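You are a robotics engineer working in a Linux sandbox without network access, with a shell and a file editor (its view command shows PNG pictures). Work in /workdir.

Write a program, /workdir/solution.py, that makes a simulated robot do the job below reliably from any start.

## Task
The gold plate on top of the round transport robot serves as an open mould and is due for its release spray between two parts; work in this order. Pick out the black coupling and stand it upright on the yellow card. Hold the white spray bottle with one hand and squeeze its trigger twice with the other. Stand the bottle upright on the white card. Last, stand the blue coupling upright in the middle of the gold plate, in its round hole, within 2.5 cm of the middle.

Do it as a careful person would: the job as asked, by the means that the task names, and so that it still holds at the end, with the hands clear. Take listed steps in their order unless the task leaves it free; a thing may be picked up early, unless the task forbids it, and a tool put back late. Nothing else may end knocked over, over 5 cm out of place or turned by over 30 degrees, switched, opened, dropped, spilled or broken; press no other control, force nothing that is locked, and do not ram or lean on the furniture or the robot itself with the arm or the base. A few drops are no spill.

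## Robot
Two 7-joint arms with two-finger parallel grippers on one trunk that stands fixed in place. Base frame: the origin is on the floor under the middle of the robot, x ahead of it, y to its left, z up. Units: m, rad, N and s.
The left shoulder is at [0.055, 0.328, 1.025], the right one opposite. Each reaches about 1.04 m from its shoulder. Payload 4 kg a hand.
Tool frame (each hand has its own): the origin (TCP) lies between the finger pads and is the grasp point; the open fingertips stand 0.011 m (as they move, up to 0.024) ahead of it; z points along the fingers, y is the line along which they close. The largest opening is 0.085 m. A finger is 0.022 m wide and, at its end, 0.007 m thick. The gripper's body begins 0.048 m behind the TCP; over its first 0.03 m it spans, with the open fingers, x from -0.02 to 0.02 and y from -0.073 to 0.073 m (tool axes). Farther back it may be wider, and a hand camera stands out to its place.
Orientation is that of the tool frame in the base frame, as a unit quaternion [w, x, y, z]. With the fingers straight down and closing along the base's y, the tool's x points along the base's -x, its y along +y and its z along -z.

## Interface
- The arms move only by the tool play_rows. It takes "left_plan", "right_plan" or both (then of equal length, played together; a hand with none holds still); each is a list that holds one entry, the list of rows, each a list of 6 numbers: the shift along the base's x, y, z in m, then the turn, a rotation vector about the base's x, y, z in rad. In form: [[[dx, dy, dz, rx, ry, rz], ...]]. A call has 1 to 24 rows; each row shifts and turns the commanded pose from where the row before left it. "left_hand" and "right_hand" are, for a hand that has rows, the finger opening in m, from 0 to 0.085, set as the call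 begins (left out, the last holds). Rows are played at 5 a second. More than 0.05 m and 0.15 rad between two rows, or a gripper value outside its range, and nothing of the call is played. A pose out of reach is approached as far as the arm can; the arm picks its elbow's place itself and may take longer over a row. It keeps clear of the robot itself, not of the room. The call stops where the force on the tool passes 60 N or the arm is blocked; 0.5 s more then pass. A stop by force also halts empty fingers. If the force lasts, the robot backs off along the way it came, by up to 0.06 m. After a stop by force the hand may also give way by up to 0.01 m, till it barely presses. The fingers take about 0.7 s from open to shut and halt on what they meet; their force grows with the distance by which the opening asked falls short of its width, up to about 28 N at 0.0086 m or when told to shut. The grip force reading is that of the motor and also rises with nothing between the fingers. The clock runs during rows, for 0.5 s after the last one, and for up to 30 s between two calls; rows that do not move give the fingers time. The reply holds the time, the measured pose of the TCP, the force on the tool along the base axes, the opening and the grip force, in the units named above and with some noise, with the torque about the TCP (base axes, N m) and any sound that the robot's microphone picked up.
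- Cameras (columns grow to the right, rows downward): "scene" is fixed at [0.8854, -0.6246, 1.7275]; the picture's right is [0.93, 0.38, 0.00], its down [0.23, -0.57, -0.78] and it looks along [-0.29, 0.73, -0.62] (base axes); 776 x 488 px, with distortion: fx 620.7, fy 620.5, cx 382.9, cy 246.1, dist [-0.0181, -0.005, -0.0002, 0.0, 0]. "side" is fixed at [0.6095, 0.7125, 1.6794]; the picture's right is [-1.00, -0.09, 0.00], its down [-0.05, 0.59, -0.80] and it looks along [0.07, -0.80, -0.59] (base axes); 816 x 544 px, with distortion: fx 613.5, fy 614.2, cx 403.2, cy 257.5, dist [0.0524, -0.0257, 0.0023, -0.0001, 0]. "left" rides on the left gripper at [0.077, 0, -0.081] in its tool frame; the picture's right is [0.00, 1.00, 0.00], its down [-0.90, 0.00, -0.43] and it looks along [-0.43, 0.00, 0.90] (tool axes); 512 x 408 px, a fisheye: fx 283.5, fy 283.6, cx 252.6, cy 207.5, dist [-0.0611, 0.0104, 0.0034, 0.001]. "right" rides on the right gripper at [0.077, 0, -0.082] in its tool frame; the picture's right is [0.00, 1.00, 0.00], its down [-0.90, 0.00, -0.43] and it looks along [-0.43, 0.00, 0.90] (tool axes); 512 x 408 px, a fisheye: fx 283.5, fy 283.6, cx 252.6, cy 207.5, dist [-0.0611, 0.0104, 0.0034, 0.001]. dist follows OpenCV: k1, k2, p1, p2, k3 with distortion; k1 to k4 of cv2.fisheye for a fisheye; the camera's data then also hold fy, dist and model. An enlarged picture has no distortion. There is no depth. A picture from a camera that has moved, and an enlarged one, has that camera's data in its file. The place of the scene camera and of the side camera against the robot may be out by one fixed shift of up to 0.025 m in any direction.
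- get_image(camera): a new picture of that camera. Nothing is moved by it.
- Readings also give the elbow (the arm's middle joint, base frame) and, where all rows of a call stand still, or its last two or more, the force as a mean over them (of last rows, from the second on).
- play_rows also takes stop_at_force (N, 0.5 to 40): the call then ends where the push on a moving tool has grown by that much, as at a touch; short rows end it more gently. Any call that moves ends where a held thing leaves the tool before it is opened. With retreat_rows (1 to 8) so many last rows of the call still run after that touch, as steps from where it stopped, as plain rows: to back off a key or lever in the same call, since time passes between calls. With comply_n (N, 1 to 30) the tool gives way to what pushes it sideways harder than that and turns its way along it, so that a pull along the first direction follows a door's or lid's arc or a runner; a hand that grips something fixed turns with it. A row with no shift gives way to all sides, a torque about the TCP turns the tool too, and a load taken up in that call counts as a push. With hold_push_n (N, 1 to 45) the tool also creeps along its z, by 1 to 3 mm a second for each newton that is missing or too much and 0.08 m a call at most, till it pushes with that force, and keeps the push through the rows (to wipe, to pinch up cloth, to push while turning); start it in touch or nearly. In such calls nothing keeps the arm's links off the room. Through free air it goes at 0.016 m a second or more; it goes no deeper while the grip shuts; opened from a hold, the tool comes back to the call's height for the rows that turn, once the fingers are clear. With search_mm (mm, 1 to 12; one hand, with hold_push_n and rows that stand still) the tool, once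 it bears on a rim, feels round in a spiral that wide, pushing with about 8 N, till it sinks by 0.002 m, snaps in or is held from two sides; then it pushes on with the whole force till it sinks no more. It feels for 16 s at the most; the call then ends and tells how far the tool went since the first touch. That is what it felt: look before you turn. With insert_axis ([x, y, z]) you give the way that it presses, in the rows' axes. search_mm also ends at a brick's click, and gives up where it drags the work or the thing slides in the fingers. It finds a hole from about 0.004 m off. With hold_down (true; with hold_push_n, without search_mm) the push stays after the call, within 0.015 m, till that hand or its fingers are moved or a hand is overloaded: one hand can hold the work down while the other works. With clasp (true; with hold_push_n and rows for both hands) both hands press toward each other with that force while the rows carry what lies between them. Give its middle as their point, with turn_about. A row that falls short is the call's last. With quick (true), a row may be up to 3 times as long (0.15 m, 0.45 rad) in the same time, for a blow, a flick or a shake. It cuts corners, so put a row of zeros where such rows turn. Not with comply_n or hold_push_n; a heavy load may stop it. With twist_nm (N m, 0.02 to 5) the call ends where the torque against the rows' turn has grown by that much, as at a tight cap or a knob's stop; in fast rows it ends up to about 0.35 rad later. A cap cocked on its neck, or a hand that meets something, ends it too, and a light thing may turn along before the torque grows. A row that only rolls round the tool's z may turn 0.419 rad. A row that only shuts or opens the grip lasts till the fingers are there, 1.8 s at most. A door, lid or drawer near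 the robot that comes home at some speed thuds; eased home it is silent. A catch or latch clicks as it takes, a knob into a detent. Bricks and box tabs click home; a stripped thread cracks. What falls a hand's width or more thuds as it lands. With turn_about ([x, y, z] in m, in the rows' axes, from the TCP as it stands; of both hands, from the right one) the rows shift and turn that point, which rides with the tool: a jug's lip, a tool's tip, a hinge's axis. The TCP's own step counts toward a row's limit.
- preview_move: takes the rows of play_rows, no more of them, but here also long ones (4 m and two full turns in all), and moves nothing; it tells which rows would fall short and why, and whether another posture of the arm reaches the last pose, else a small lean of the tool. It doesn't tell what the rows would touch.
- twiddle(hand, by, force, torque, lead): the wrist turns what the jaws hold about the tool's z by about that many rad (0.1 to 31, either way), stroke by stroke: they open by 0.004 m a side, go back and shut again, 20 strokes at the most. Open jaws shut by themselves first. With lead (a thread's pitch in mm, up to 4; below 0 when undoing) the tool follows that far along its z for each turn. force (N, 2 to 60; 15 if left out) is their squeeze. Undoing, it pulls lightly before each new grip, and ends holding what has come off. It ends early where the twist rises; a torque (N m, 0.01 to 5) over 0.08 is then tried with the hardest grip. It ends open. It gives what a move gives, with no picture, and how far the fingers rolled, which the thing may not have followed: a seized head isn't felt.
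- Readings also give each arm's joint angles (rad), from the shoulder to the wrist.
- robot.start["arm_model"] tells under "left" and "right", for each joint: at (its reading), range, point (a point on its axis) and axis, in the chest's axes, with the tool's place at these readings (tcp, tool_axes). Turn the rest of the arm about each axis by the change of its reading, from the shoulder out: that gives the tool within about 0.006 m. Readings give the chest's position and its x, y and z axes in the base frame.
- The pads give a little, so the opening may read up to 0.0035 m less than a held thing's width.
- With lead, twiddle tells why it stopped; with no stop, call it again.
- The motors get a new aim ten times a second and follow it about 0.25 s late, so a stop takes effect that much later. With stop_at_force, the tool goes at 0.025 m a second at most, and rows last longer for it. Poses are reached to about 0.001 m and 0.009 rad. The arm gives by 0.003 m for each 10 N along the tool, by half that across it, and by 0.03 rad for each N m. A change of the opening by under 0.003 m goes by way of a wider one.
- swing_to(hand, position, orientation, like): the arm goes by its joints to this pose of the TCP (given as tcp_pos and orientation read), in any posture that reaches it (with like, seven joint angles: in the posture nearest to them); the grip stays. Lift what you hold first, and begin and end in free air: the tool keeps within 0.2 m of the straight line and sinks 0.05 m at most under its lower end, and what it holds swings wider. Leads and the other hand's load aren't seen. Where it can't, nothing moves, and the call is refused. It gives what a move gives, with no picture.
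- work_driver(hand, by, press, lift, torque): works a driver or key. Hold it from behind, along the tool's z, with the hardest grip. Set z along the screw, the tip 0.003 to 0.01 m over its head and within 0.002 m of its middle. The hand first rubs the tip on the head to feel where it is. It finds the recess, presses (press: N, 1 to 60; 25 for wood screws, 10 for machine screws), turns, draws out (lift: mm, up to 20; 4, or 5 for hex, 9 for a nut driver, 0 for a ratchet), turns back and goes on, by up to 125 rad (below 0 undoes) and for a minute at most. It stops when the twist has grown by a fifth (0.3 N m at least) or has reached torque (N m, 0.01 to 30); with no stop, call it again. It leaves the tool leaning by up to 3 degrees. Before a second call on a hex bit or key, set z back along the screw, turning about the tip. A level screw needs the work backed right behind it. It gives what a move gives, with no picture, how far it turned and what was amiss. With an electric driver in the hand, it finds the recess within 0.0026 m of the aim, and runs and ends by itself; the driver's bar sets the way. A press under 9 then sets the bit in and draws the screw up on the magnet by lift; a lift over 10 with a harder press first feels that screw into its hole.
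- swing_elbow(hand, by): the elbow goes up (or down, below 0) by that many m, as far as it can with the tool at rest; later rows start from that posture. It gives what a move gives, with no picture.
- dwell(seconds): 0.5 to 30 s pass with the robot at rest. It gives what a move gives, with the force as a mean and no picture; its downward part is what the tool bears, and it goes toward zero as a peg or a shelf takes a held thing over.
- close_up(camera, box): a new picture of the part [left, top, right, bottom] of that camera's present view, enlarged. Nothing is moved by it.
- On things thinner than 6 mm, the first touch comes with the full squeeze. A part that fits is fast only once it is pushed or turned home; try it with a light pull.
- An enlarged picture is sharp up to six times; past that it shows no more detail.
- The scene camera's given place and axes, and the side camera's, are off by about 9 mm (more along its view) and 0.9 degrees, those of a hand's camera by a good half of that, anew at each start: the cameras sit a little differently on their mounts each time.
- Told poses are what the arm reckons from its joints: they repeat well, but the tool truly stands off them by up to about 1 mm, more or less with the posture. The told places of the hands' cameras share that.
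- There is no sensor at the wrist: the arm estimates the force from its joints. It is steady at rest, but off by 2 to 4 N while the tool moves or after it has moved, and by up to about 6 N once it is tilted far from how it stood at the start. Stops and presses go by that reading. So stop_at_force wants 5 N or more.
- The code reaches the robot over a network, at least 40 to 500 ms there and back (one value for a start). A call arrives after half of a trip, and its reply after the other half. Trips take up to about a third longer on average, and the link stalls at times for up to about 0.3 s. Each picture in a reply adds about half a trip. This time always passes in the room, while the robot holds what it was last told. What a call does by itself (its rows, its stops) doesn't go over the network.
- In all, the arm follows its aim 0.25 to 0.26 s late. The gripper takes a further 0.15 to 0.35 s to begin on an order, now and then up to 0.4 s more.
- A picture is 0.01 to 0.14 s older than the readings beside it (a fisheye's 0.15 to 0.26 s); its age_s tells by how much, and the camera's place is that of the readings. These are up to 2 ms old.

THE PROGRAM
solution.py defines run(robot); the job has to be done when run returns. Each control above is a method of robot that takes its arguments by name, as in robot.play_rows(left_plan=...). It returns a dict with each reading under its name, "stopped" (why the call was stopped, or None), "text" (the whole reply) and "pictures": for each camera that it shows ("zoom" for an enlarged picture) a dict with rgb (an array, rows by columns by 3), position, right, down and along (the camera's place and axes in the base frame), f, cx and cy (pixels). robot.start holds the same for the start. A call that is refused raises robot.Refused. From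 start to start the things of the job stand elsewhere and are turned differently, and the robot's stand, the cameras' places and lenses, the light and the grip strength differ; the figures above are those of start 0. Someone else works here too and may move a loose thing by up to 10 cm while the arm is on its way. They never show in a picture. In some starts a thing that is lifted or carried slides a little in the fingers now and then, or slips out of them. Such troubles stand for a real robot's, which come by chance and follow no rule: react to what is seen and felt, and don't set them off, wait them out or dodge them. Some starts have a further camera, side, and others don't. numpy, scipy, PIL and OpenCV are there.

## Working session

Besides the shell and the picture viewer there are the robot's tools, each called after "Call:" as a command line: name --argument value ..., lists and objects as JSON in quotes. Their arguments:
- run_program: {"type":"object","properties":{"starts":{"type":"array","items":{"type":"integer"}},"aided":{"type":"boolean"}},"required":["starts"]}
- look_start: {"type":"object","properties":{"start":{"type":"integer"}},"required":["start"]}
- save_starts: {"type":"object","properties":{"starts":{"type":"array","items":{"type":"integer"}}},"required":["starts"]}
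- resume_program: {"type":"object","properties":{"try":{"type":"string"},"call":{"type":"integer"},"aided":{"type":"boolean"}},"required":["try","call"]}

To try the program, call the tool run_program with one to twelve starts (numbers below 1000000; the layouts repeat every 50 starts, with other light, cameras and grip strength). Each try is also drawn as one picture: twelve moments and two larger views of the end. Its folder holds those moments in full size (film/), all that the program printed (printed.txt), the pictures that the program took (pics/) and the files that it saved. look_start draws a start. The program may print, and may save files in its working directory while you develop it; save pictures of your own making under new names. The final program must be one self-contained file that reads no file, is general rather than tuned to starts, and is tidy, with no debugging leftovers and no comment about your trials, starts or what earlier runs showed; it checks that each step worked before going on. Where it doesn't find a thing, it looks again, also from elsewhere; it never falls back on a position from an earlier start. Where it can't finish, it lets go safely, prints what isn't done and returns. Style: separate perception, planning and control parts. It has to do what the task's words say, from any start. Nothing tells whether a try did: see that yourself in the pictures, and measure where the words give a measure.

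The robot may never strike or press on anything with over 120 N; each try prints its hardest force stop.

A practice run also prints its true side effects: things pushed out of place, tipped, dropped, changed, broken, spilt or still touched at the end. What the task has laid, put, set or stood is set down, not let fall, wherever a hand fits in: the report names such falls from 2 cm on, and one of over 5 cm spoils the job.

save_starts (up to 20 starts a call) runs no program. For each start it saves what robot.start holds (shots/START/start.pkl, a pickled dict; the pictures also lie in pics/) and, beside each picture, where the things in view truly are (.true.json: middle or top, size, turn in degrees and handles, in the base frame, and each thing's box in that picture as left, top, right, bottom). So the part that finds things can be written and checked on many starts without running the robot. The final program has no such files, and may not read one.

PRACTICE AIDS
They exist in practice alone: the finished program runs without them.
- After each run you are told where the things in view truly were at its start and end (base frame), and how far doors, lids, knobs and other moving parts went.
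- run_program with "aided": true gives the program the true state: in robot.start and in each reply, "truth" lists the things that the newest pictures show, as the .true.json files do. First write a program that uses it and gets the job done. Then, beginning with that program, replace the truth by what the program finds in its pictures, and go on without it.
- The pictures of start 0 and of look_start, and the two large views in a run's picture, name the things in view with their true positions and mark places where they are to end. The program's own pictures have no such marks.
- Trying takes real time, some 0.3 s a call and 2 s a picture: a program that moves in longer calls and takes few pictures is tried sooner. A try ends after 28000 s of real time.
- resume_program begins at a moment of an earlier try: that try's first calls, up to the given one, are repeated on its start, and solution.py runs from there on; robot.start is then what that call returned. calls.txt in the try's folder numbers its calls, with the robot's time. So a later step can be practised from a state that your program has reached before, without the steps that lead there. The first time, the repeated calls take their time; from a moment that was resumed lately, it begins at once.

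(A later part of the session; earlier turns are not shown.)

```bash
cd /workdir && wc -l src/*.py && cat src/60_job.py
```

```text
  121 src/10_geometry.py
  249 src/20_models.py
  102 src/25_kinematics.py
  323 src/30_perception.py
  234 src/35_scene.py
  441 src/40_planning.py
  122 src/50_control.py
  427 src/60_job.py
 2019 total
# ======================================================================================
# The job
# ======================================================================================

class Job:
    """The steps of the job; each one checks its result and is tried again after a setback."""

    STROKES = 2
    ATTEMPTS = 10

    def __init__(self, robot):
        self.arms = Arms(robot)
        self.eyes = Eyes(robot, self.arms)
        self.scene = Scene(self.arms)
        self.planner = Planner(self.scene, self.arms)
        self.strokes = 0
        self.regrasps = 0
        self.set_down_things = set()

    # ---- looking ---------------------------------------------------------------------

    def look(self, centre=None, radius=0.1, lookout=None):
        """Update the scene from the hands that stand high, and from close views of a ball."""
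        self.arms.wait(0.5)
        self.check_loads()
        wide = [side for side in SIDES if side == lookout or self.is_home(side)]
        for side in wide:
            self.eyes.calibrate(side)
        views = self.eyes.views(wide, centre, radius)
        self.scene.update(views)
        return views

    def inspect(self, name, lookout=None):
        """Look closely at a thing that has been seen before."""
        middle = BOTTLE_HEAD if name == BOTTLE else SHAPES[name].centre
        centre = apply(self.scene.poses()[name], middle)
        views = self.look(centre, max(0.085, SHAPES[name].radius * (name != BOTTLE) + 0.02), lookout)
        if name in COUPLINGS and name in self.scene.resting and name not in self.scene.missing:
            self.scene.examine(name, views)

    def peer(self, name):
        """Inspect a coupling, and from close by as well unless it is seen to stand."""
        self.inspect(name)
        if not is_upright(self.scene.resting[name]):
            stance = self.planner.viewpoint(name)
            self.travel(stance.hold.side, stance.tool)
            self.inspect(name)
            self.withdraw(stance.hold.side)

    def locate(self, *names):
        """Look for all that is missing, from elsewhere too; the named things have to be found."""
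        for side, lookout in LOOKOUTS:
            if self.scene.missing and not self.scene.load(side):
                with suppress(Setback):
                    self.travel(side, lookout)
                    self.look(lookout=side)
                self.withdraw(side)
        for name in self.scene.missing.intersection(names):
            raise Setback(f"the {name} can't be found")

    # ---- moving ----------------------------------------------------------------------

    def is_home(self, side):
        return close_to(self.arms.tool(side), HUBS[side], 0.02, 5 * DEG)

    def check_loads(self):
        for name, (side, _) in self.scene.held.items():
            if not self.arms.is_gripping(side):
                raise Setback(f"the {name} slipped out of the fingers")

    def travel(self, side, target, **wishes):
        """Follow a route to the target; it is planned anew where the arm takes another posture."""
        for _ in range(4):
            stops = self.planner.route(side, target, **wishes)
            for stop in stops:
                self.arms.swing(side, stop.tool, stop.joints)
                self.check_loads()
                if stop is stops[-1]:
                    return
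                if np.abs(self.arms.joints(side) - stop.joints).max() > 0.3:
                    break
        raise Setback(f"the {side} arm does not keep to its way")

    def withdraw(self, side):
        if not self.is_home(side):
            self.travel(side, HUBS[side], anyhow=True)

    def approach(self, name, stance, target):
        """Travel to a pose near the stance, and arrive in a posture that suits both.

        With the wrist bent up, a hand can turn the bottle either way and keep it upright.
        """
        self.attempt_stance(stance, lambda: self.travel(stance.hold.side, target, onward=[stance.tool],
                                                        wrist_up=name == BOTTLE))

    def attempt_stance(self, stance, move):
        """Make a move that serves a stance; if it fails, other stances are preferred from then on."""
        try:
            move()
        except Setback:
            if all(self.arms.is_gripping(side) for side, _ in self.scene.held.values()):
                self.planner.shun(stance)
            raise

    # ---- taking up and setting down --------------------------------------------------

    def grasp(self, name, purpose):
        """Take up a resting thing; the result is None, or a pose in which to park it first."""
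        side = None
        for _ in range(5):
            pick, parking = self.planner.pick(name, purpose())
            standoff = backed(pick.tool, STANDOFF)
            if side == pick.hold.side and close_to(self.arms.tool(side), standoff, 0.04, 30 * DEG):
                break
            if side not in (None, pick.hold.side):
                self.withdraw(side)
            side = pick.hold.side
            self.arms.grip(side, pick.hold.opening)
            self.approach(name, pick, standoff)
            self.inspect(name)
            if name in self.scene.missing:
                raise Setback(f"the {name} is no longer where it was")
        else:
            raise Setback(f"the {name} does not stay put")
        self.approach(name, pick, standoff)
        self.attempt_stance(pick, lambda: self.close_in(name, pick))
        self.scene.take(side, name, pick.pose)
        self.set_down_things.discard(name)
        self.lift(name)
        return parking and parking.pose

    def close_in(self, name, pick):
        side, standoff = pick.hold.side, backed(pick.tool, STANDOFF)
        try:
            self.arms.go(side, pick.tool, GENTLE, stop_at_force=12)
            self.arms.grip(side, 0.0)
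            if not self.arms.is_gripping(side) or name == BOTTLE and self.arms.gap(side) > 0.036:
                raise Setback(f"the fingers missed the {name}")
        except Setback:
            self.arms.grip(side, pick.hold.opening)
            self.arms.move(side, standoff, GENTLE)
            raise

    def unwedge(self, name):
        """See how a coupling has fallen, and push it about until a hand can take it squarely."""
        self.peer(name)
        for _ in range(3):
            if is_upright(self.scene.resting[name]) or any(map(is_square, self.planner.picks(name))):
                return
            plan = self.planner.shove(name)
            if plan is None:
                return
            self.shove(name, *plan)
            self.peer(name)

    def shove(self, name, stance, end):
        side = stance.hold.side
        self.planner.shun(stance)
        self.arms.grip(side, 0.0)
        self.approach(name, stance, backed(stance.tool, STANDOFF))
        if self.arms.move(side, stance.tool, GENTLE, stop_at_force=8):
            self.arms.move(side, end, GENTLE, stop_at_force=6)
        for pose in (stance.tool, backed(stance.tool, STANDOFF)):
            self.arms.move(side, pose, GENTLE)
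        self.withdraw(side)

    def clearing(self, pose):
        """How far a thing at this pose is raised to be clear of what it rests on or in."""
        in_plate = np.linalg.norm(pose[:2, 3] - self.scene.resting[PLATE][:2, 3]) < HOLE_RADIUS
        return HOVER + in_plate * (PLATE_HEIGHT - HOLE_FLOOR)

    def lift(self, name):
        lifted = self.planner.lifting(name, self.clearing(self.scene.poses()[name]))
        self.arms.go(self.scene.holder(name), lifted, GENTLE)
        self.check_loads()

    def present_hold(self, name):
        side, in_hand = self.scene.held[name]
        return Hold(side, invert(in_hand), opening_for(name, invert(in_hand)), 0)

    def set_down(self, name, purpose):
        """Set the held thing down in the stance that suits the purpose best, and back off."""
        side, watched = self.scene.holder(name), None
        for _ in range(5):
            put = purpose()(self.present_hold(name))
            if put is None:
                raise Setback(f"no room to set the {name} down")
            hover = raised(put.tool, self.clearing(put.pose))
            self.approach(name, put, hover)
            if watched is not None and np.linalg.norm(put.pose[:3, 3] - watched) < 0.02:
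                break
            watched = put.pose[:3, 3]
            if name == BOTTLE:
                self.inspect(name)
            else:
                self.look(watched + (0, 0, 0.03), 0.12)
        else:
            raise Setback(f"the place for the {name} does not stay put")
        height = self.arms.lower(side, put.tool, 0.008 if name == BOTTLE else 0.012)
        self.check_loads()
        if height > 0.014:
            if name in COUPLINGS:
                self.scene.let_slide(name, min(height, 0.02))
            self.planner.shun(put)
            self.arms.move(side, raised(hover, height), GENTLE)
            raise Setback(f"the {name} came to bear too high")
        self.release(name, put)
        self.withdraw(side)
        self.inspect(name)

    def release(self, name, put):
        """Let go and back off.

        An opening finger could drag the bottle along by its collar, so the grip is only loosened
        until the hand has sunk away from that.
        """
        side = put.hold.side
        self.scene.leave(name, put.pose)
        self.set_down_things.add(name)
        if name == BOTTLE:
            self.arms.grip(side, 0.035)
            self.arms.sink(side, put.pose[2, 3] + NECK_HEIGHT)
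        self.arms.grip(side, put.hold.opening)
        if name == BOTTLE:
            self.free_neck(side)
        self.arms.go(side, backed(self.arms.tool(side), STANDOFF), GENTLE)

    def free_neck(self, side):
        """Keep the open fingers centred on the bottle's neck until it has settled between them."""
        for _ in range(4):
            self.inspect(BOTTLE)
            tool = self.arms.tool(side)
            aside = (self.scene.resting[BOTTLE] - tool)[:3, 3] @ np.r_[tool[:2, 1], 0]
            if abs(aside) < self.arms.gap(side) / 2 - 0.019:
                return
            self.arms.go(side, nudged(tool, np.clip(aside, -0.008, 0.008) * tool[:3, 1]), GENTLE)

    def park(self, name, pose):
        def there(hold):
            return self.planner.stance(name, hold, equivalents(name, pose))

        self.set_down(name, lambda: there)
        self.locate(name)

    def put_aside(self, name, purpose=None):
        """Stand the held thing on a free spot, if possible one from which it suits the purpose."""
        held = [Stance(0, self.present_hold(name), None, None)]
        useful = purpose and self.planner.useful_holds(name, purpose())
        plan = useful and self.planner.parking(name, held, useful) or self.planner.parking(name, held)
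        if plan is None and name in COUPLINGS:
            plan = self.planner.parking(name, held, rest=LYING)
        if plan is None:
            raise Setback(f"no free spot for the {name}")
        self.park(name, plan[1].pose)

    def fetch(self, name, purpose):
        """End with the thing in a hand, in a hold that suits the purpose.

        A purpose gives, for the scene as it is, a function from a hold to a stance or None.
        """
        for _ in range(5):
            if name not in self.scene.held:
                parking = self.grasp(name, purpose)
                if parking is not None:
                    self.park(name, parking)
            elif purpose()(self.present_hold(name)) is None:
                self.put_aside(name, purpose)
            if name in self.scene.held:
                return
        raise Setback(f"no useful hold on the {name} was reached")

    # ---- the steps -------------------------------------------------------------------

    def get_ready(self):
        for side in SIDES:
            tool = self.arms.tool(side)
            self.arms.move(side, raised(tool, max(TOP_Z + 0.19 - tool[2, 3], 0)), BRISK,
                           **{side + "_hand": FULL_OPENING})
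            self.arms.swing(side, HUBS[side], HUB_JOINTS)
        self.look()
        self.locate(*SHAPES)

    def is_placed(self, name, support):
        return name in self.set_down_things and self.scene.stands_on(name, support)

    def place(self, name, support):
        def purpose():
            if support in self.scene.missing:
                raise Setback(f"the {support} is no longer where it was")
            return self.planner.seating(name, support)

        self.locate(name, support)
        if not self.is_placed(name, support):
            self.fetch(name, purpose)
            self.set_down(name, purpose)
        if not self.is_placed(name, support):
            raise Setback(f"the {name} does not stand as it should on the {support}")

    def spray(self):
        def purpose():
            return lambda hold: self.planner.aiming(hold) if self.can_squeeze(hold) else None

        self.locate(BOTTLE, PLATE)
        while self.strokes < self.STROKES:
            self.fetch(BOTTLE, purpose)
            self.inspect(BOTTLE)
            if self.can_squeeze(self.present_hold(BOTTLE)):
                self.aim_and_squeeze()
            if self.strokes < self.STROKES:
                self.regrasps += 1
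                self.put_aside(BOTTLE, purpose)

    def can_squeeze(self, hold):
        """Whether the hold leaves the trigger enough room; after many tries, less will do."""
        return free_stroke(hold.grip) > (15.5 - self.regrasps / 2) * DEG

    def aim_and_squeeze(self):
        """Point the bottle at the plate and squeeze, for as long as the hold stays good."""
        aim = self.planner.aiming(self.present_hold(BOTTLE))
        if aim is None:
            raise Setback("the bottle can't be aimed at the plate")
        side, helper = aim.hold.side, OTHER[aim.hold.side]
        grip = trigger_grips(aim.hold, aim.pose[None])[0][0]
        self.approach(BOTTLE, aim, self.planner.untilted(aim.tool, aim.pose))
        self.attempt_stance(aim, lambda: self.arms.go(side, aim.tool, GENTLE))
        self.look()
        if np.linalg.norm(aim.pose[:3, 1] @ (self.scene.resting[PLATE] - aim.pose)[:3, 3]) > 0.035:
            raise Setback("the plate is no longer where it was")
        self.arms.grip(helper, 0.0)
        self.attempt_stance(aim, lambda: self.travel(helper, backed(aim.pose @ grip, TRIGGER_STANDOFF),
                                                     onward=[aim.pose @ grip]))
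        self.watch_trigger()
        if self.can_squeeze(self.present_hold(BOTTLE)):
            self.arms.go(helper, backed(self.scene.poses()[BOTTLE] @ grip, 0.05), STEADY)
            try:
                while self.strokes < self.STROKES and self.can_squeeze(self.present_hold(BOTTLE)):
                    self.squeeze(helper, self.scene.poses()[BOTTLE] @ grip)
            finally:
                self.arms.move(helper, backed(self.arms.tool(helper), TRIGGER_STANDOFF), GENTLE)
        self.withdraw(helper)
        self.arms.go(side, self.planner.untilted(self.arms.tool(side), self.scene.poses()[BOTTLE]),
                     GENTLE)

    def watch_trigger(self):
        self.arms.wait(0.5)
        self.check_loads()
        head = apply(self.scene.poses()[BOTTLE], BOTTLE_HEAD)
        return self.scene.trigger_angle(self.eyes.views([], head, 0.085))

    def squeeze(self, side, ready):
        """One stroke: the pad pulls the trigger home from the ready pose and lets it return."""
        forward = self.scene.poses()[BOTTLE][:3, 0]
        self.arms.go(side, ready, GENTLE, stop_at_force=10)
        clicks, rest, pull, angle = self.arms.clicks, self.arms.force(side), 0.023, 0
        try:
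            for _ in range(4):
                self.arms.move(side, nudged(self.arms.tool(side), -pull * forward), CREEPING)
                angle = self.watch_trigger()
                if angle > 20.5 * DEG or (self.arms.force(side) - rest) @ forward > 11:
                    break
                pull = min(0.001 + 0.037 * (22 * DEG - angle), 0.005)
        finally:
            taken = self.arms.clicks > clicks or angle > 14 * DEG
            self.strokes += taken
            for _ in range(2):
                self.arms.move(side, nudged(ready, 0.004 * forward), GENTLE)
        if not taken:
            raise Setback("the trigger did not go in")
        if self.watch_trigger() > 6 * DEG:
            raise Setback("the trigger did not return")

    # ---- the whole -------------------------------------------------------------------

    def recover(self):
        """Get the empty hands clear and see how things stand."""
        for name, (side, _) in list(self.scene.held.items()):
            if not self.arms.is_gripping(side):
                self.scene.lose(name)
                self.arms.move(side, raised(backed(self.arms.tool(side), 0.03), 0.04), STEADY)
        for side in SIDES:
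            if not self.scene.load(side):
                self.withdraw(side)
        doubtful = self.scene.missing.intersection(COUPLINGS)
        self.look()
        for name in COUPLINGS:
            if name in doubtful or name in self.scene.resting and not is_upright(self.scene.resting[name]):
                self.locate(name)
                self.unwedge(name)

    def achieve(self, step):
        """Whether the step could be done."""
        for attempt in range(self.ATTEMPTS):
            try:
                if attempt:
                    self.recover()
                step()
                return True
            except Setback as setback:
                print(f"Setback: {setback}.")
        return False

    def let_go(self):
        for name in list(self.scene.held):
            self.put_aside(name)
        for side in SIDES:
            self.withdraw(side)

    def work(self):
        """Do the steps in their order; the result lists those that are not done."""
        def placing(name, support):
            return (f"stand the {name} on the {support}", lambda: self.place(name, support),
                    lambda: self.is_placed(name, support))

        steps = [placing(BLACK, YELLOW),
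                 ("squeeze the trigger twice", self.spray, lambda: self.strokes >= self.STROKES),
                 placing(BOTTLE, WHITE), placing(BLUE, PLATE)]
        going = self.achieve(self.get_ready)
        for _, step, is_done in steps * 2:
            if going and not is_done():
                going = self.achieve(step)
        self.achieve(self.let_go)
        return [label for label, _, is_done in steps if not is_done()]


def run(robot):
    undone = Job(robot).work()
    print("Not done: " + "; ".join(undone) + "." if undone else "The job is done.")
```

```bash
cd /workdir && cat src/40_planning.py
```

```text
# ======================================================================================
# Planning: holds, stances and routes, each rated by a cost
# ======================================================================================

STANDOFF = 0.08
HOVER = 0.025
NECK_HEIGHT = 0.189
SPRAY_HEADING = 38
TRIGGER_STANDOFF = 0.11
BOTTLE_REACH = 0.83
BLOCKED = 1000
ASKEW = ((-0.003, np.array([0, -8, 8])), (0.003, np.array([-15, 15, -22, 22])),
         (0.009, np.array([-30, 30, -37, 37])), (0.015, np.array([-45, 45, -52, 52])))

HUBS = {side: tool_pose((0.35, 0.34 * sign, 1.43), -35 * DEG * sign, 35 * DEG)
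        for side, sign in LEFTWARD.items()}
WRIST_TURNS = {side: tool_pose((0.6, 0.34 * sign, 1.42), 0, 0) for side, sign in LEFTWARD.items()}
HUB_JOINTS = np.array([-0.15, -0.29, 0.5, 1.22, -0.77, 1.74, 0.95])
LOOKOUTS = [(side, tool_pose((x, y * sign, z), heading * DEG * sign, dip * DEG))
            for x, y, z, heading, dip in ((0.45, 0.08, 1.38, -10, 40), (0.58, 0.28, 1.36, -60, 38))
            for side, sign in LEFTWARD.items()]

Hold = namedtuple("Hold", "side grip opening cost")
Hold.__doc__ = "A way to hold a thing; grip is the tool's pose in the thing's frame."
Stance = namedtuple("Stance", "cost hold pose tool")
Stance.__doc__ = "A hand that holds a thing at a pose."
Stop = namedtuple("Stop", "tool joints strain")
Stop.__doc__ = "A posture on an arm's way."


def cheapest(stances):
    return min(filter(None, stances), key=lambda stance: stance.cost, default=None)


def opening_for(name, grip):
    """How wide the fingers open round a thing: narrowly where one is behind the bottle's trigger."""
    if name != BOTTLE:
        return 0.043 + 0.028 * round(abs(grip[2, 1]))
    return 0.041 if 55 * DEG < abs(bearing(grip[:3, 2])) < 155 * DEG else 0.07


def free_stroke(grip):
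    """How far the trigger can be pulled before it meets a holding finger that is up at the collar."""
    balls = placed_balls(raised(grip, 0.197 - grip[2, 3]), hand_balls(0.029))
    angles = np.arange(21) * DEG
    return next((angle for angle in angles if TRIGGER.distance(pulled(angle), balls).min() < 0), angles[-1])


@lru_cache(maxsize=None)
def holds_for(name):
    """The ways to hold a standing thing; the bottle by its neck, where the collar keeps it from falling."""
    if name == BOTTLE:
        kinds = [(0, 0.193, 0.006, 0), (20, 0.193, 0.006, 0), (SPRAY_HEADING, 0.193, 0.0135, 0),
                 (60, NECK_HEIGHT, 0.008, 1), (75, NECK_HEIGHT, 0.006, 1.5), (90, NECK_HEIGHT, 0.006, 1.5),
                 (105, NECK_HEIGHT, 0.006, 3), (165, NECK_HEIGHT, 0.006, 2), (180, NECK_HEIGHT, 0.006, 0.5)]
        grips = [(backed(tool_pose((0, 0, height), sign * heading * DEG, 0), short), cost)
                 for heading, height, short, cost in kinds for sign in (1, -1) if sign > 0 or heading % 180]
    else:
        grips = [(tool_pose((0, 0, height), 0, dip * DEG), abs(dip - 50) / 50 + 100 * (height - 0.04))
                 for dip, height in product((35, 50, 65, 80), (0.04, 0.046, 0.051))]
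    return [Hold(side, grip, opening_for(name, grip), cost) for side, (grip, cost) in product(SIDES, grips)]


def level_under(point):
    """How low fingertips may go beside this point of a fallen coupling."""
    return TOP_Z + PLATE_HEIGHT * (point[2] > TOP_Z + PLATE_HEIGHT + 0.006)


def fallen_holds(pose):
    """The ways to pinch a coupling that lies or leans at this pose, across it or by its two ends,
    with the pads' lower corners just clear of what it rests on."""
    pinches = ((0.038, 0, 0), (0.046, 0, 0.5), (0.051, 0, 3), (0.03, 0, 3), (0.0135, 0, 2), (0.0275, 90, 8))
    for (height, crosswise, cost), flip, dip in product(pinches, (0, 180), np.arange(10, 91, 10) * DEG):
        point = apply(pose, (0, 0, height))
        inset = min((point[2] - level_under(point) - 0.003) / (np.sin(dip) + np.cos(dip)), 0.011)
        tool = tool_pose(point, bearing(pose[:3, 2]) + (flip + crosswise) * DEG, dip)
        grip = invert(pose) @ tool @ rigid((0.011 - inset, 0, inset - 0.024))
        if inset > 0.004 and (not crosswise or abs(pose[2, 2]) < 0.3):
            for side in SIDES:
                yield Hold(side, grip, opening_for(BLACK, grip), cost + 500 * (0.011 - inset))


def points_at_foot(hold):
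    """Whether the hand comes from far enough above a coupling's head to stand it on a level top."""
    return hold.grip[2, 2] < -0.45


def is_square(pick):
    """Whether the pads close across a fallen coupling nearly at right angles."""
    return pick.hold.opening < 0.05


def is_upright(pose):
    return lean(pose) < 15 * DEG


def turned(pose, step=10):
    return np.array([pose @ rigid(turn=(0, 0, yaw * DEG)) for yaw in range(0, 360, step)])


def swivelled(pose, hold, angles):
    """The poses to which pads that close askew by these angles turn a fallen coupling."""
    pivot = rigid(apply(pose @ hold.grip, (0, 0, 0.015)))
    return np.array([pivot @ rigid(turn=(0, 0, angle * DEG)) @ invert(pivot) @ pose for angle in angles])


def equivalents(name, pose):
    """The poses in which the thing looks just the same."""
    return pose[None] if name == BOTTLE else turned(pose)


def trigger_grips(hold, poses):
    """For each pose of the held bottle: the other, shut hand's best pose in the bottle's frame,
    across from the holding one with a finger's back just ahead of the trigger, and its strain."""
    heading = -np.copysign(100 * DEG, hold.grip[1, 2])
    grips = np.array([backed(tool_pose((0.0605, 0, 0.2), heading, dip * DEG), 0.012) for dip in (0, -20, 20)])
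    strains = np.array([strain(OTHER[hold.side], poses @ grip, backed(poses @ grip, TRIGGER_STANDOFF))
                        for grip in grips])
    return grips[strains.argmin(axis=0)], strains.min(axis=0)


def overreach(side, tools):
    """By how much these tool poses are too far out for the shoulder to bear the bottle."""
    return np.maximum(np.linalg.norm(tools[..., :2, 3] - SHOULDERS[side][:2], axis=-1)
                      - BOTTLE_REACH, 0)


def crowding(room):
    return (0.012 / room) ** 2 if room > 0.002 else np.inf


class Planner:
    """Chooses stances and routes for the scene and the arms as they are."""

    def __init__(self, scene, arms):
        self.scene, self.arms = scene, arms
        self.shunned = []

    def room(self, side, tools, gap, ignore=None, carried=None, other_arm=True, elbows=None):
        """For each tool pose, the least distance of the arm and the balls it carries (tool frame)
        from the things, the trunk and the other arm. It is below zero at the top's level."""
        tools = np.asarray(tools)
        if elbows is None:
            options = postures(side, tools)
            elbows = options.elbows[options.strains.argmin(axis=0), np.arange(len(tools))]
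        local = hand_balls(gap) if carried is None else np.vstack([hand_balls(gap), carried])
        hands = np.array([placed_balls(tool, local) for tool in tools])
        balls = np.concatenate([hands, link_balls(elbows, wrists_of(tools))], axis=1).reshape(-1, 4)
        distances = [np.hypot(*balls[:, :2].T) - balls[:, 3] - TRUNK_RADIUS,
                     8 * (balls[:, 2] - balls[:, 3] - TOP_Z)]
        distances += [SHAPES[name].distance(pose, balls) for name, pose in self.scene.poses().items()
                      if name != ignore and name not in CARDS]
        if other_arm:
            other = self.arms.balls(OTHER[side], coarse=True)
            distances.append((cdist(balls[:, :3], other[:, :3]) - other[:, 3]).min(axis=1) - balls[:, 3])
        return np.min(distances, axis=0).reshape(len(tools), -1).min(axis=1)

    def room_as_is(self, side, tools, elbows=None):
        """The room at these tool poses for the hand with its present opening and load."""
        load = self.scene.load(side)
        carried = placed_balls(self.scene.held[load][1], SHAPES[load].balls) if load else None
        return self.room(side, tools, round(self.arms.gap(side), 3), load, carried, elbows=elbows)

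    def habit(self, side, tools):
        """Small costs that favour tool poses near the present one, and not those that are shunned."""
        def apart(pose):
            cosine = (np.einsum("nij,ij->n", tools[:, :3, :3], pose[:3, :3]) - 1) / 2
            return (np.linalg.norm(tools[:, :3, 3] - pose[:3, 3], axis=1),
                    np.arccos(np.clip(cosine, -1, 1)))

        distance, angle = apart(self.arms.tool(side))
        costs = 0.5 * distance + 0.2 * angle
        for shunned_side, pose in self.shunned:
            distance, angle = apart(pose)
            costs += 4 * ((shunned_side == side) & (distance < 0.05) & (angle < 25 * DEG))
        return costs

    def stance(self, name, hold, poses, extra=0):
        """The best of these poses at which to take up or set down the thing, or None."""
        tools = poses @ hold.grip
        costs = (hold.cost + extra + self.habit(hold.side, tools) + 40 * tools[:, 2, 1] ** 2
                 + 60 * (name == BOTTLE) * overreach(hold.side, tools)
                 + strain(hold.side, tools, backed(tools, STANDOFF), raised(tools, 2 * HOVER)))
        best, limit = None, np.inf
        for index in np.argsort(costs):
            if costs[index] >= limit:
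                break
            way = [backed(tools[index], back) for back in (0, 0.02, 0.045, STANDOFF)]
            way.append(raised(tools[index], HOVER))
            cost = costs[index] + crowding(self.room(hold.side, way, hold.opening, name).min())
            if cost < limit:
                best, limit = Stance(cost, hold, poses[index], tools[index]), cost
        return best

    def seating(self, name, support):
        """A function that gives, for a hold, the best stance for standing the thing there."""
        seat = self.scene.seat(support)
        shifts = [0] if support == PLATE else [0, -0.015, 0.015, -0.03, 0.03]
        others = [other for other in SHAPES if other not in CARDS and other != support]
        poses, extra = [], []
        for shift in shifts:
            for pose in turned(seat @ rigid((shift, 0, 0))):
                across = (pose[:3, 0] @ seat[:3, 1]) ** 2 if name == BOTTLE else 0
                poses.append(pose)
                extra.append(60 * abs(shift) + 1.5 * across
                             + crowding(self.scene.free_space(name, pose, others)))
        return lambda hold: self.stance(name, hold, np.array(poses), np.array(extra))

    def aiming(self, hold):
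        """The best stance for spraying the plate, in which the other hand can get at the trigger."""
        if abs(hold.grip[1, 2]) < np.sin(25 * DEG):
            return None
        target = self.scene.resting[PLATE][:3, 3] + (0, 0, PLATE_HEIGHT)
        # The bottle is tilted about the fingers' length, so that it bears on a pad and can't swing.
        tilted = rigid(turn=35 * DEG * np.sign(hold.grip[1, 2]) * hold.grip[:3, 2])
        tilted = rigid(turn=(0, 0, -bearing(tilted[:3, 0]))) @ tilted @ rigid((0, 0, -hold.grip[2, 3]))
        poses = np.array([rigid((*target[:2], TOP_Z + height), (0, 0, heading * DEG))
                          @ rigid((-distance, 0, 0)) @ tilted for heading, distance, height in product(
                              range(-90, 91, 10), (0.31, 0.36, 0.41, 0.46), (0.225, 0.285))])
        miss = angle_between(poses[:, :3, 0], target - (poses @ np.r_[NOZZLE, 1])[:, :3])
        side, helper = hold.side, OTHER[hold.side]
        grips, helper_strains = trigger_grips(hold, poses)
        tools, helping = poses @ hold.grip, poses @ grips
        costs = (miss / (10 * DEG)) ** 2 + strain(side, tools) + self.habit(side, tools) + helper_strains
        carried = placed_balls(invert(hold.grip), SHAPES[BOTTLE].balls)
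        best, limit = None, np.inf
        for index in np.argsort(costs):
            if costs[index] >= limit:
                break
            upright = self.untilted(tools[index], poses[index])
            way = [helping[index], backed(helping[index], TRIGGER_STANDOFF)]
            room = min(self.room(side, [upright, *line(upright, tools[index], 1, 0.2)], 0.03,
                                 BOTTLE, carried).min(),
                       self.room(helper, way, 0, BOTTLE, other_arm=False).min())
            cost = costs[index] + crowding(room - 0.012)
            if cost < limit:
                best, limit = Stance(cost, hold, poses[index], tools[index]), cost
        return best

    @staticmethod
    def untilted(tool, pose):
        """The tool, turned where it is so that the thing it holds at this pose is upright."""
        axis = np.cross(pose[:3, 2], (0, 0, 1))
        return nudged(tool, turn=axis * lean(pose) / max(np.linalg.norm(axis), 1e-9))

    def parking(self, name, picks, next_holds=None, rest=np.eye(4)):
        """The best free spot on the top for the thing, once it is held as in one of the picks,
        from which one of the next holds can take it up again: (pick, stance there) or None."""
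        here = self.scene.poses()[name][:2, 3]
        spots = disc_grid(self.scene.top, TOP_RADIUS - 0.07, 0.055)
        spots = spots[np.argsort(np.linalg.norm(spots - here, axis=1))]
        if name in COUPLINGS and is_upright(rest):
            picks = [pick for pick in picks if points_at_foot(pick.hold)]
        floor = min((hold.cost for hold in next_holds or ()), default=0)
        plans = []
        for spot in spots if picks else ():
            base = rigid((*spot, TOP_Z))
            way = 2 * np.linalg.norm(spot - here)
            for pose in ([base] if is_round(SHAPES[name], rest) else turned(base, 15)) @ rest:
                space = self.scene.free_space(name, pose, SHAPES)
                if space < (0.015 if is_upright(rest) else 0.035):
                    continue
                poses = equivalents(name, pose)
                again = Stance(0, None, None, None) if next_holds is None else cheapest(
                    self.stance(name, hold, poses if is_upright(rest) else pose[None]) for hold in next_holds)
                for pick in picks[:24 if name == BOTTLE else 10] if again else ():
                    put = self.stance(name, pick.hold, poses, way + again.cost + crowding(space / 2))
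                    if put:
                        plans.append((pick, put))
            if plans and min(put.cost for _, put in plans) < floor + 3 + 8 * way:
                break
        return min(plans, key=lambda plan: plan[0].cost + plan[1].cost, default=None)

    def shun(self, stance):
        """Prefer other stances to this one from now on."""
        self.shunned.append((stance.hold.side, stance.tool))

    def viewpoint(self, name):
        """A stance, other than the earlier ones, from which an empty hand has a close view of the thing."""
        middle = rigid(apply(self.scene.resting[name], SHAPES[name].centre))
        stance = cheapest(self.stance(name, Hold(side, backed(tool_pose((0, 0, 0), 0, dip * DEG), 0.11),
                                                 self.arms.gap(side), 0), turned(middle))
                          for side, dip in product(SIDES, (40, 65)) if not self.scene.load(side))
        if stance is None:
            raise Setback(f"no hand can get a close view of the {name}")
        self.shun(stance)
        return stance

    def shove(self, name):
        """A stance of shut fingertips beside an end of a fallen coupling, and the tool pose to
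        which they push that end aside; or None."""
        pose, plans = self.scene.resting[name], []
        for side, height, way, dip in product(SIDES, (0.046, 0.012), (90, -90, 45, -45), (30, 45, 60)):
            point = apply(pose, (0, 0, height))
            push = rigid(turn=(0, 0, bearing(pose[:3, 2]) + way * DEG))[:3, 0]
            tip = np.r_[point[:2], max(point[2], level_under(point) + 0.014)] - 0.033 * push
            hold = Hold(side, backed(tool_pose((0, 0, 0), 0, dip * DEG), 0.025), 0, 4 * (abs(way) < 90))
            poses = turned(rigid(tip), 15)
            rooms = [self.room(side, rigid(length * push) @ poses @ hold.grip, 0, name) for length in (0.02, 0.04)]
            stance = self.stance(None, hold, poses, np.array([*map(crowding, np.min(rooms, axis=0))]))
            plans += [(stance, nudged(stance.tool, 0.04 * push))] if stance else []
        return min(plans, key=lambda plan: plan[0].cost, default=None)

    def useful_holds(self, name, purpose, count=6):
        stances = sorted(filter(None, map(purpose, holds_for(name))), key=lambda stance: stance.cost)
        return [stance.hold._replace(cost=stance.cost) for stance in stances[:count]]

    def picks(self, name):
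        """All stances in which the resting thing can be taken up, the best first."""
        pose = self.scene.resting[name]
        if is_upright(pose):
            picks = [self.stance(name, hold, equivalents(name, pose)) for hold in holds_for(name)]
        else:
            picks = [self.stance(name, hold._replace(opening=hold.opening + wider),
                                 swivelled(pose, hold, askew), (askew / 10) ** 2)
                     for hold, (wider, askew) in product(fallen_holds(pose), ASKEW)
                     if hold.opening + wider < 0.075]
        return sorted(filter(None, picks), key=lambda stance: stance.cost)

    def pick(self, name, purpose):
        """How to take up the thing for a purpose, which gives a stance for each hold that suits it.

        The result is the stance, and None or the stance in which to park it for a better hold.
        """
        pose, picks = self.scene.resting[name], self.picks(name)
        if not picks:
            raise Setback(f"no hand can get at the {name}")
        plans = []
        if is_upright(pose):
            for pick in picks:
                if plans and pick.cost > min(cost for cost, _ in plans):
                    break
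                use = purpose(pick.hold)
                plans += [(pick.cost + use.cost, (pick, None))] if use else []
        useful = self.useful_holds(name, purpose)
        if not useful:
            raise Setback(f"no hand can bring the {name} to where it is needed")
        if all(cost > picks[0].cost + useful[0].cost + 6 for cost, _ in plans):
            plan = self.parking(name, picks, useful)
            plans += [(plan[0].cost + plan[1].cost + 5, plan)] if plan else []
        if not is_upright(pose) and all(cost > picks[0].cost + useful[0].cost + 15 for cost, _ in plans):
            righting = [hold for hold in fallen_holds(raised(LYING, TOP_Z))
                        if -0.8 < hold.grip[2, 2] < -0.7 and hold.cost < 1.5]
            plan = self.parking(name, picks[:3], righting, LYING)
            plans += [(plan[0].cost + plan[1].cost + useful[0].cost + 13, plan)] if plan else []
        if not plans:
            raise Setback(f"no way to get a useful hold on the {name}")
        return min(plans, key=lambda plan: plan[0])[1]

    def lifting(self, name, height):
        """The tool pose to which to lift the held thing; a far bottle is drawn nearer as it rises."""
        side = self.scene.holder(name)
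        tool = raised(self.arms.tool(side), height)
        excess = overreach(side, tool)
        if name != BOTTLE or excess == 0:
            return tool
        inward = bearing(SHOULDERS[side] - tool[:3, 3])
        ends = [nudged(tool, apply(rigid(turn=(0, 0, inward + aside)), (excess / np.cos(aside), 0, 0)))
                for aside in np.array([0, -15, 15, -30, 30, -45, 45]) * DEG]
        return max(ends, key=lambda end: self.room_as_is(
            side, line(raised(tool, 0.005 - height), end, 0.01, 1)).clip(max=0.025).sum())

    def stops(self, side, tools, rough_joints, strains):
        """The exact postures, near the rough ones, for those of the tool poses that have one."""
        chain = self.arms.chains[side]
        joints = chain.solve(tools, rough_joints)
        exact = np.abs(chain.place(joints)[0] - tools).max(axis=(1, 2)) < 0.003
        sound = exact & (np.abs(joints) < JOINT_LIMITS + 0.07).all(axis=1) & np.isfinite(strains)
        return [Stop(*stop) for stop in zip(tools[sound], joints[sound], strains[sound])]

    def arrivals(self, side, end, onward, wrist_up):
        """The best postures at the end of a way, from which the tool goes on to the onward poses."""
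        options = postures(side, np.array([end, *onward]))
        strains = options.strains.max(axis=1)
        strains[wrist_up & (options.joints[:, 0, WRIST_BEND] > 0)] = np.inf
        best = np.argsort(strains)[:4]
        return self.stops(side, np.array([end] * len(best)), options.joints[best, 0], strains[best])

    def stopovers(self, side, end):
        """Postures through which the way from the present one to this tool pose may lead."""
        start = self.arms.tool(side)
        shift, turn = (end - start)[:3, 3], turn_between(start, end)
        across = rigid(turn=(0, 0, bearing(shift)))[:3, 1]
        leaving, nearing = ([backed(pose, 0.1), *(raised(pose, rise) for rise in (0.035, 0.07, 0.14, 0.28))]
                            for pose in (start, end))
        midway = [nudged(start, share * shift + aside * across + (0, 0, rise), share * turn)
                  for (share, aside), rise in product(
                      ((0.25, 0), (0.75, 0), (0.5, 0), (0.5, -0.1), (0.5, 0.1), (0.5, -0.2), (0.5, 0.2)),
                      (0, 0.07, 0.2))]
        tools = np.array([HUBS[side], WRIST_TURNS[side], *leaving, *nearing, *midway])
        options, index = postures(side, tools), np.arange(len(tools))
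        stops = self.stops(side, np.array(leaving), np.array([self.arms.joints(side)] * len(leaving)),
                           np.ones(len(leaving)))
        for joints, strains in zip(np.split(options.joints, 2), np.split(options.strains, 2)):
            stops += self.stops(side, tools, joints[strains.argmin(axis=0), index], strains.min(axis=0))
        return stops

    def leg_cost(self, side, first, second, least_room):
        """What it costs, beyond the way itself, to swing from one posture to another."""
        count = 3 + int(np.abs(second.joints - first.joints).max() / 0.04)
        tools, points, _ = self.arms.chains[side].place(np.linspace(first.joints, second.joints, count))
        path = tools[:, :3, 3]
        astray = cdist(path, np.linspace(path[0], path[-1])).min(axis=1).max()
        if astray > 0.17 or path[:, 2].min() < path[[0, -1], 2].min() - 0.04:
            return 5 * BLOCKED
        room = self.room_as_is(side, tools[1:], points[1:, ELBOW])
        cost = np.sum(beyond(-room, -0.03, 0.03)) / 2 + BLOCKED * np.sum(room < least_room)
        if self.scene.load(side) == BOTTLE:
            tilt = angle_between(tools[:, 2, :3], self.arms.tool(side)[2, :3]).max()
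            cost += beyond(tilt, 2 * DEG, 8 * DEG) + 60 * overreach(side, tools[1:]).mean()
        return cost

    def route(self, side, end, onward=(), wrist_up=False, anyhow=False):
        """The cheapest way to this tool pose, as a list of stops to swing through.

        Unless it is wanted anyhow, there is none if every way comes too near to something.
        """
        arrivals = self.arrivals(side, end, onward, wrist_up)
        if not arrivals:
            raise Setback(f"the {side} arm has no posture for that")
        stops = [Stop(self.arms.tool(side), self.arms.joints(side), 0), *arrivals,
                 *self.stopovers(side, end)]
        goals = np.arange(len(arrivals)) + 1
        tolls = 0.1 + 0.03 * np.array([stop.strain for stop in stops])
        tolls[goals] += [stop.strain for stop in arrivals]
        costs = tolls + 0.25 * cdist(*[[stop.joints for stop in stops]] * 2)
        least_room = min(0.002, self.room_as_is(side, [stops[0].tool])[0] - 0.002)
        checked = set()
        while True:
            totals, earlier = dijkstra(costs, indices=0, return_predecessors=True)
            way = [goals[totals[goals].argmin()]]
            if totals[way[0]] > BLOCKED and not anyhow:
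                raise Setback(f"no clear way for the {side} arm")
            while way[0] != 0:
                way.insert(0, earlier[way[0]])
            unchecked = set(zip(way, way[1:])) - checked
            if not unchecked:
                return [stops[index] for index in way[1:]]
            for first, second in unchecked:
                costs[first, second] += self.leg_cost(side, stops[first], stops[second], least_room)
            checked |= unchecked
```

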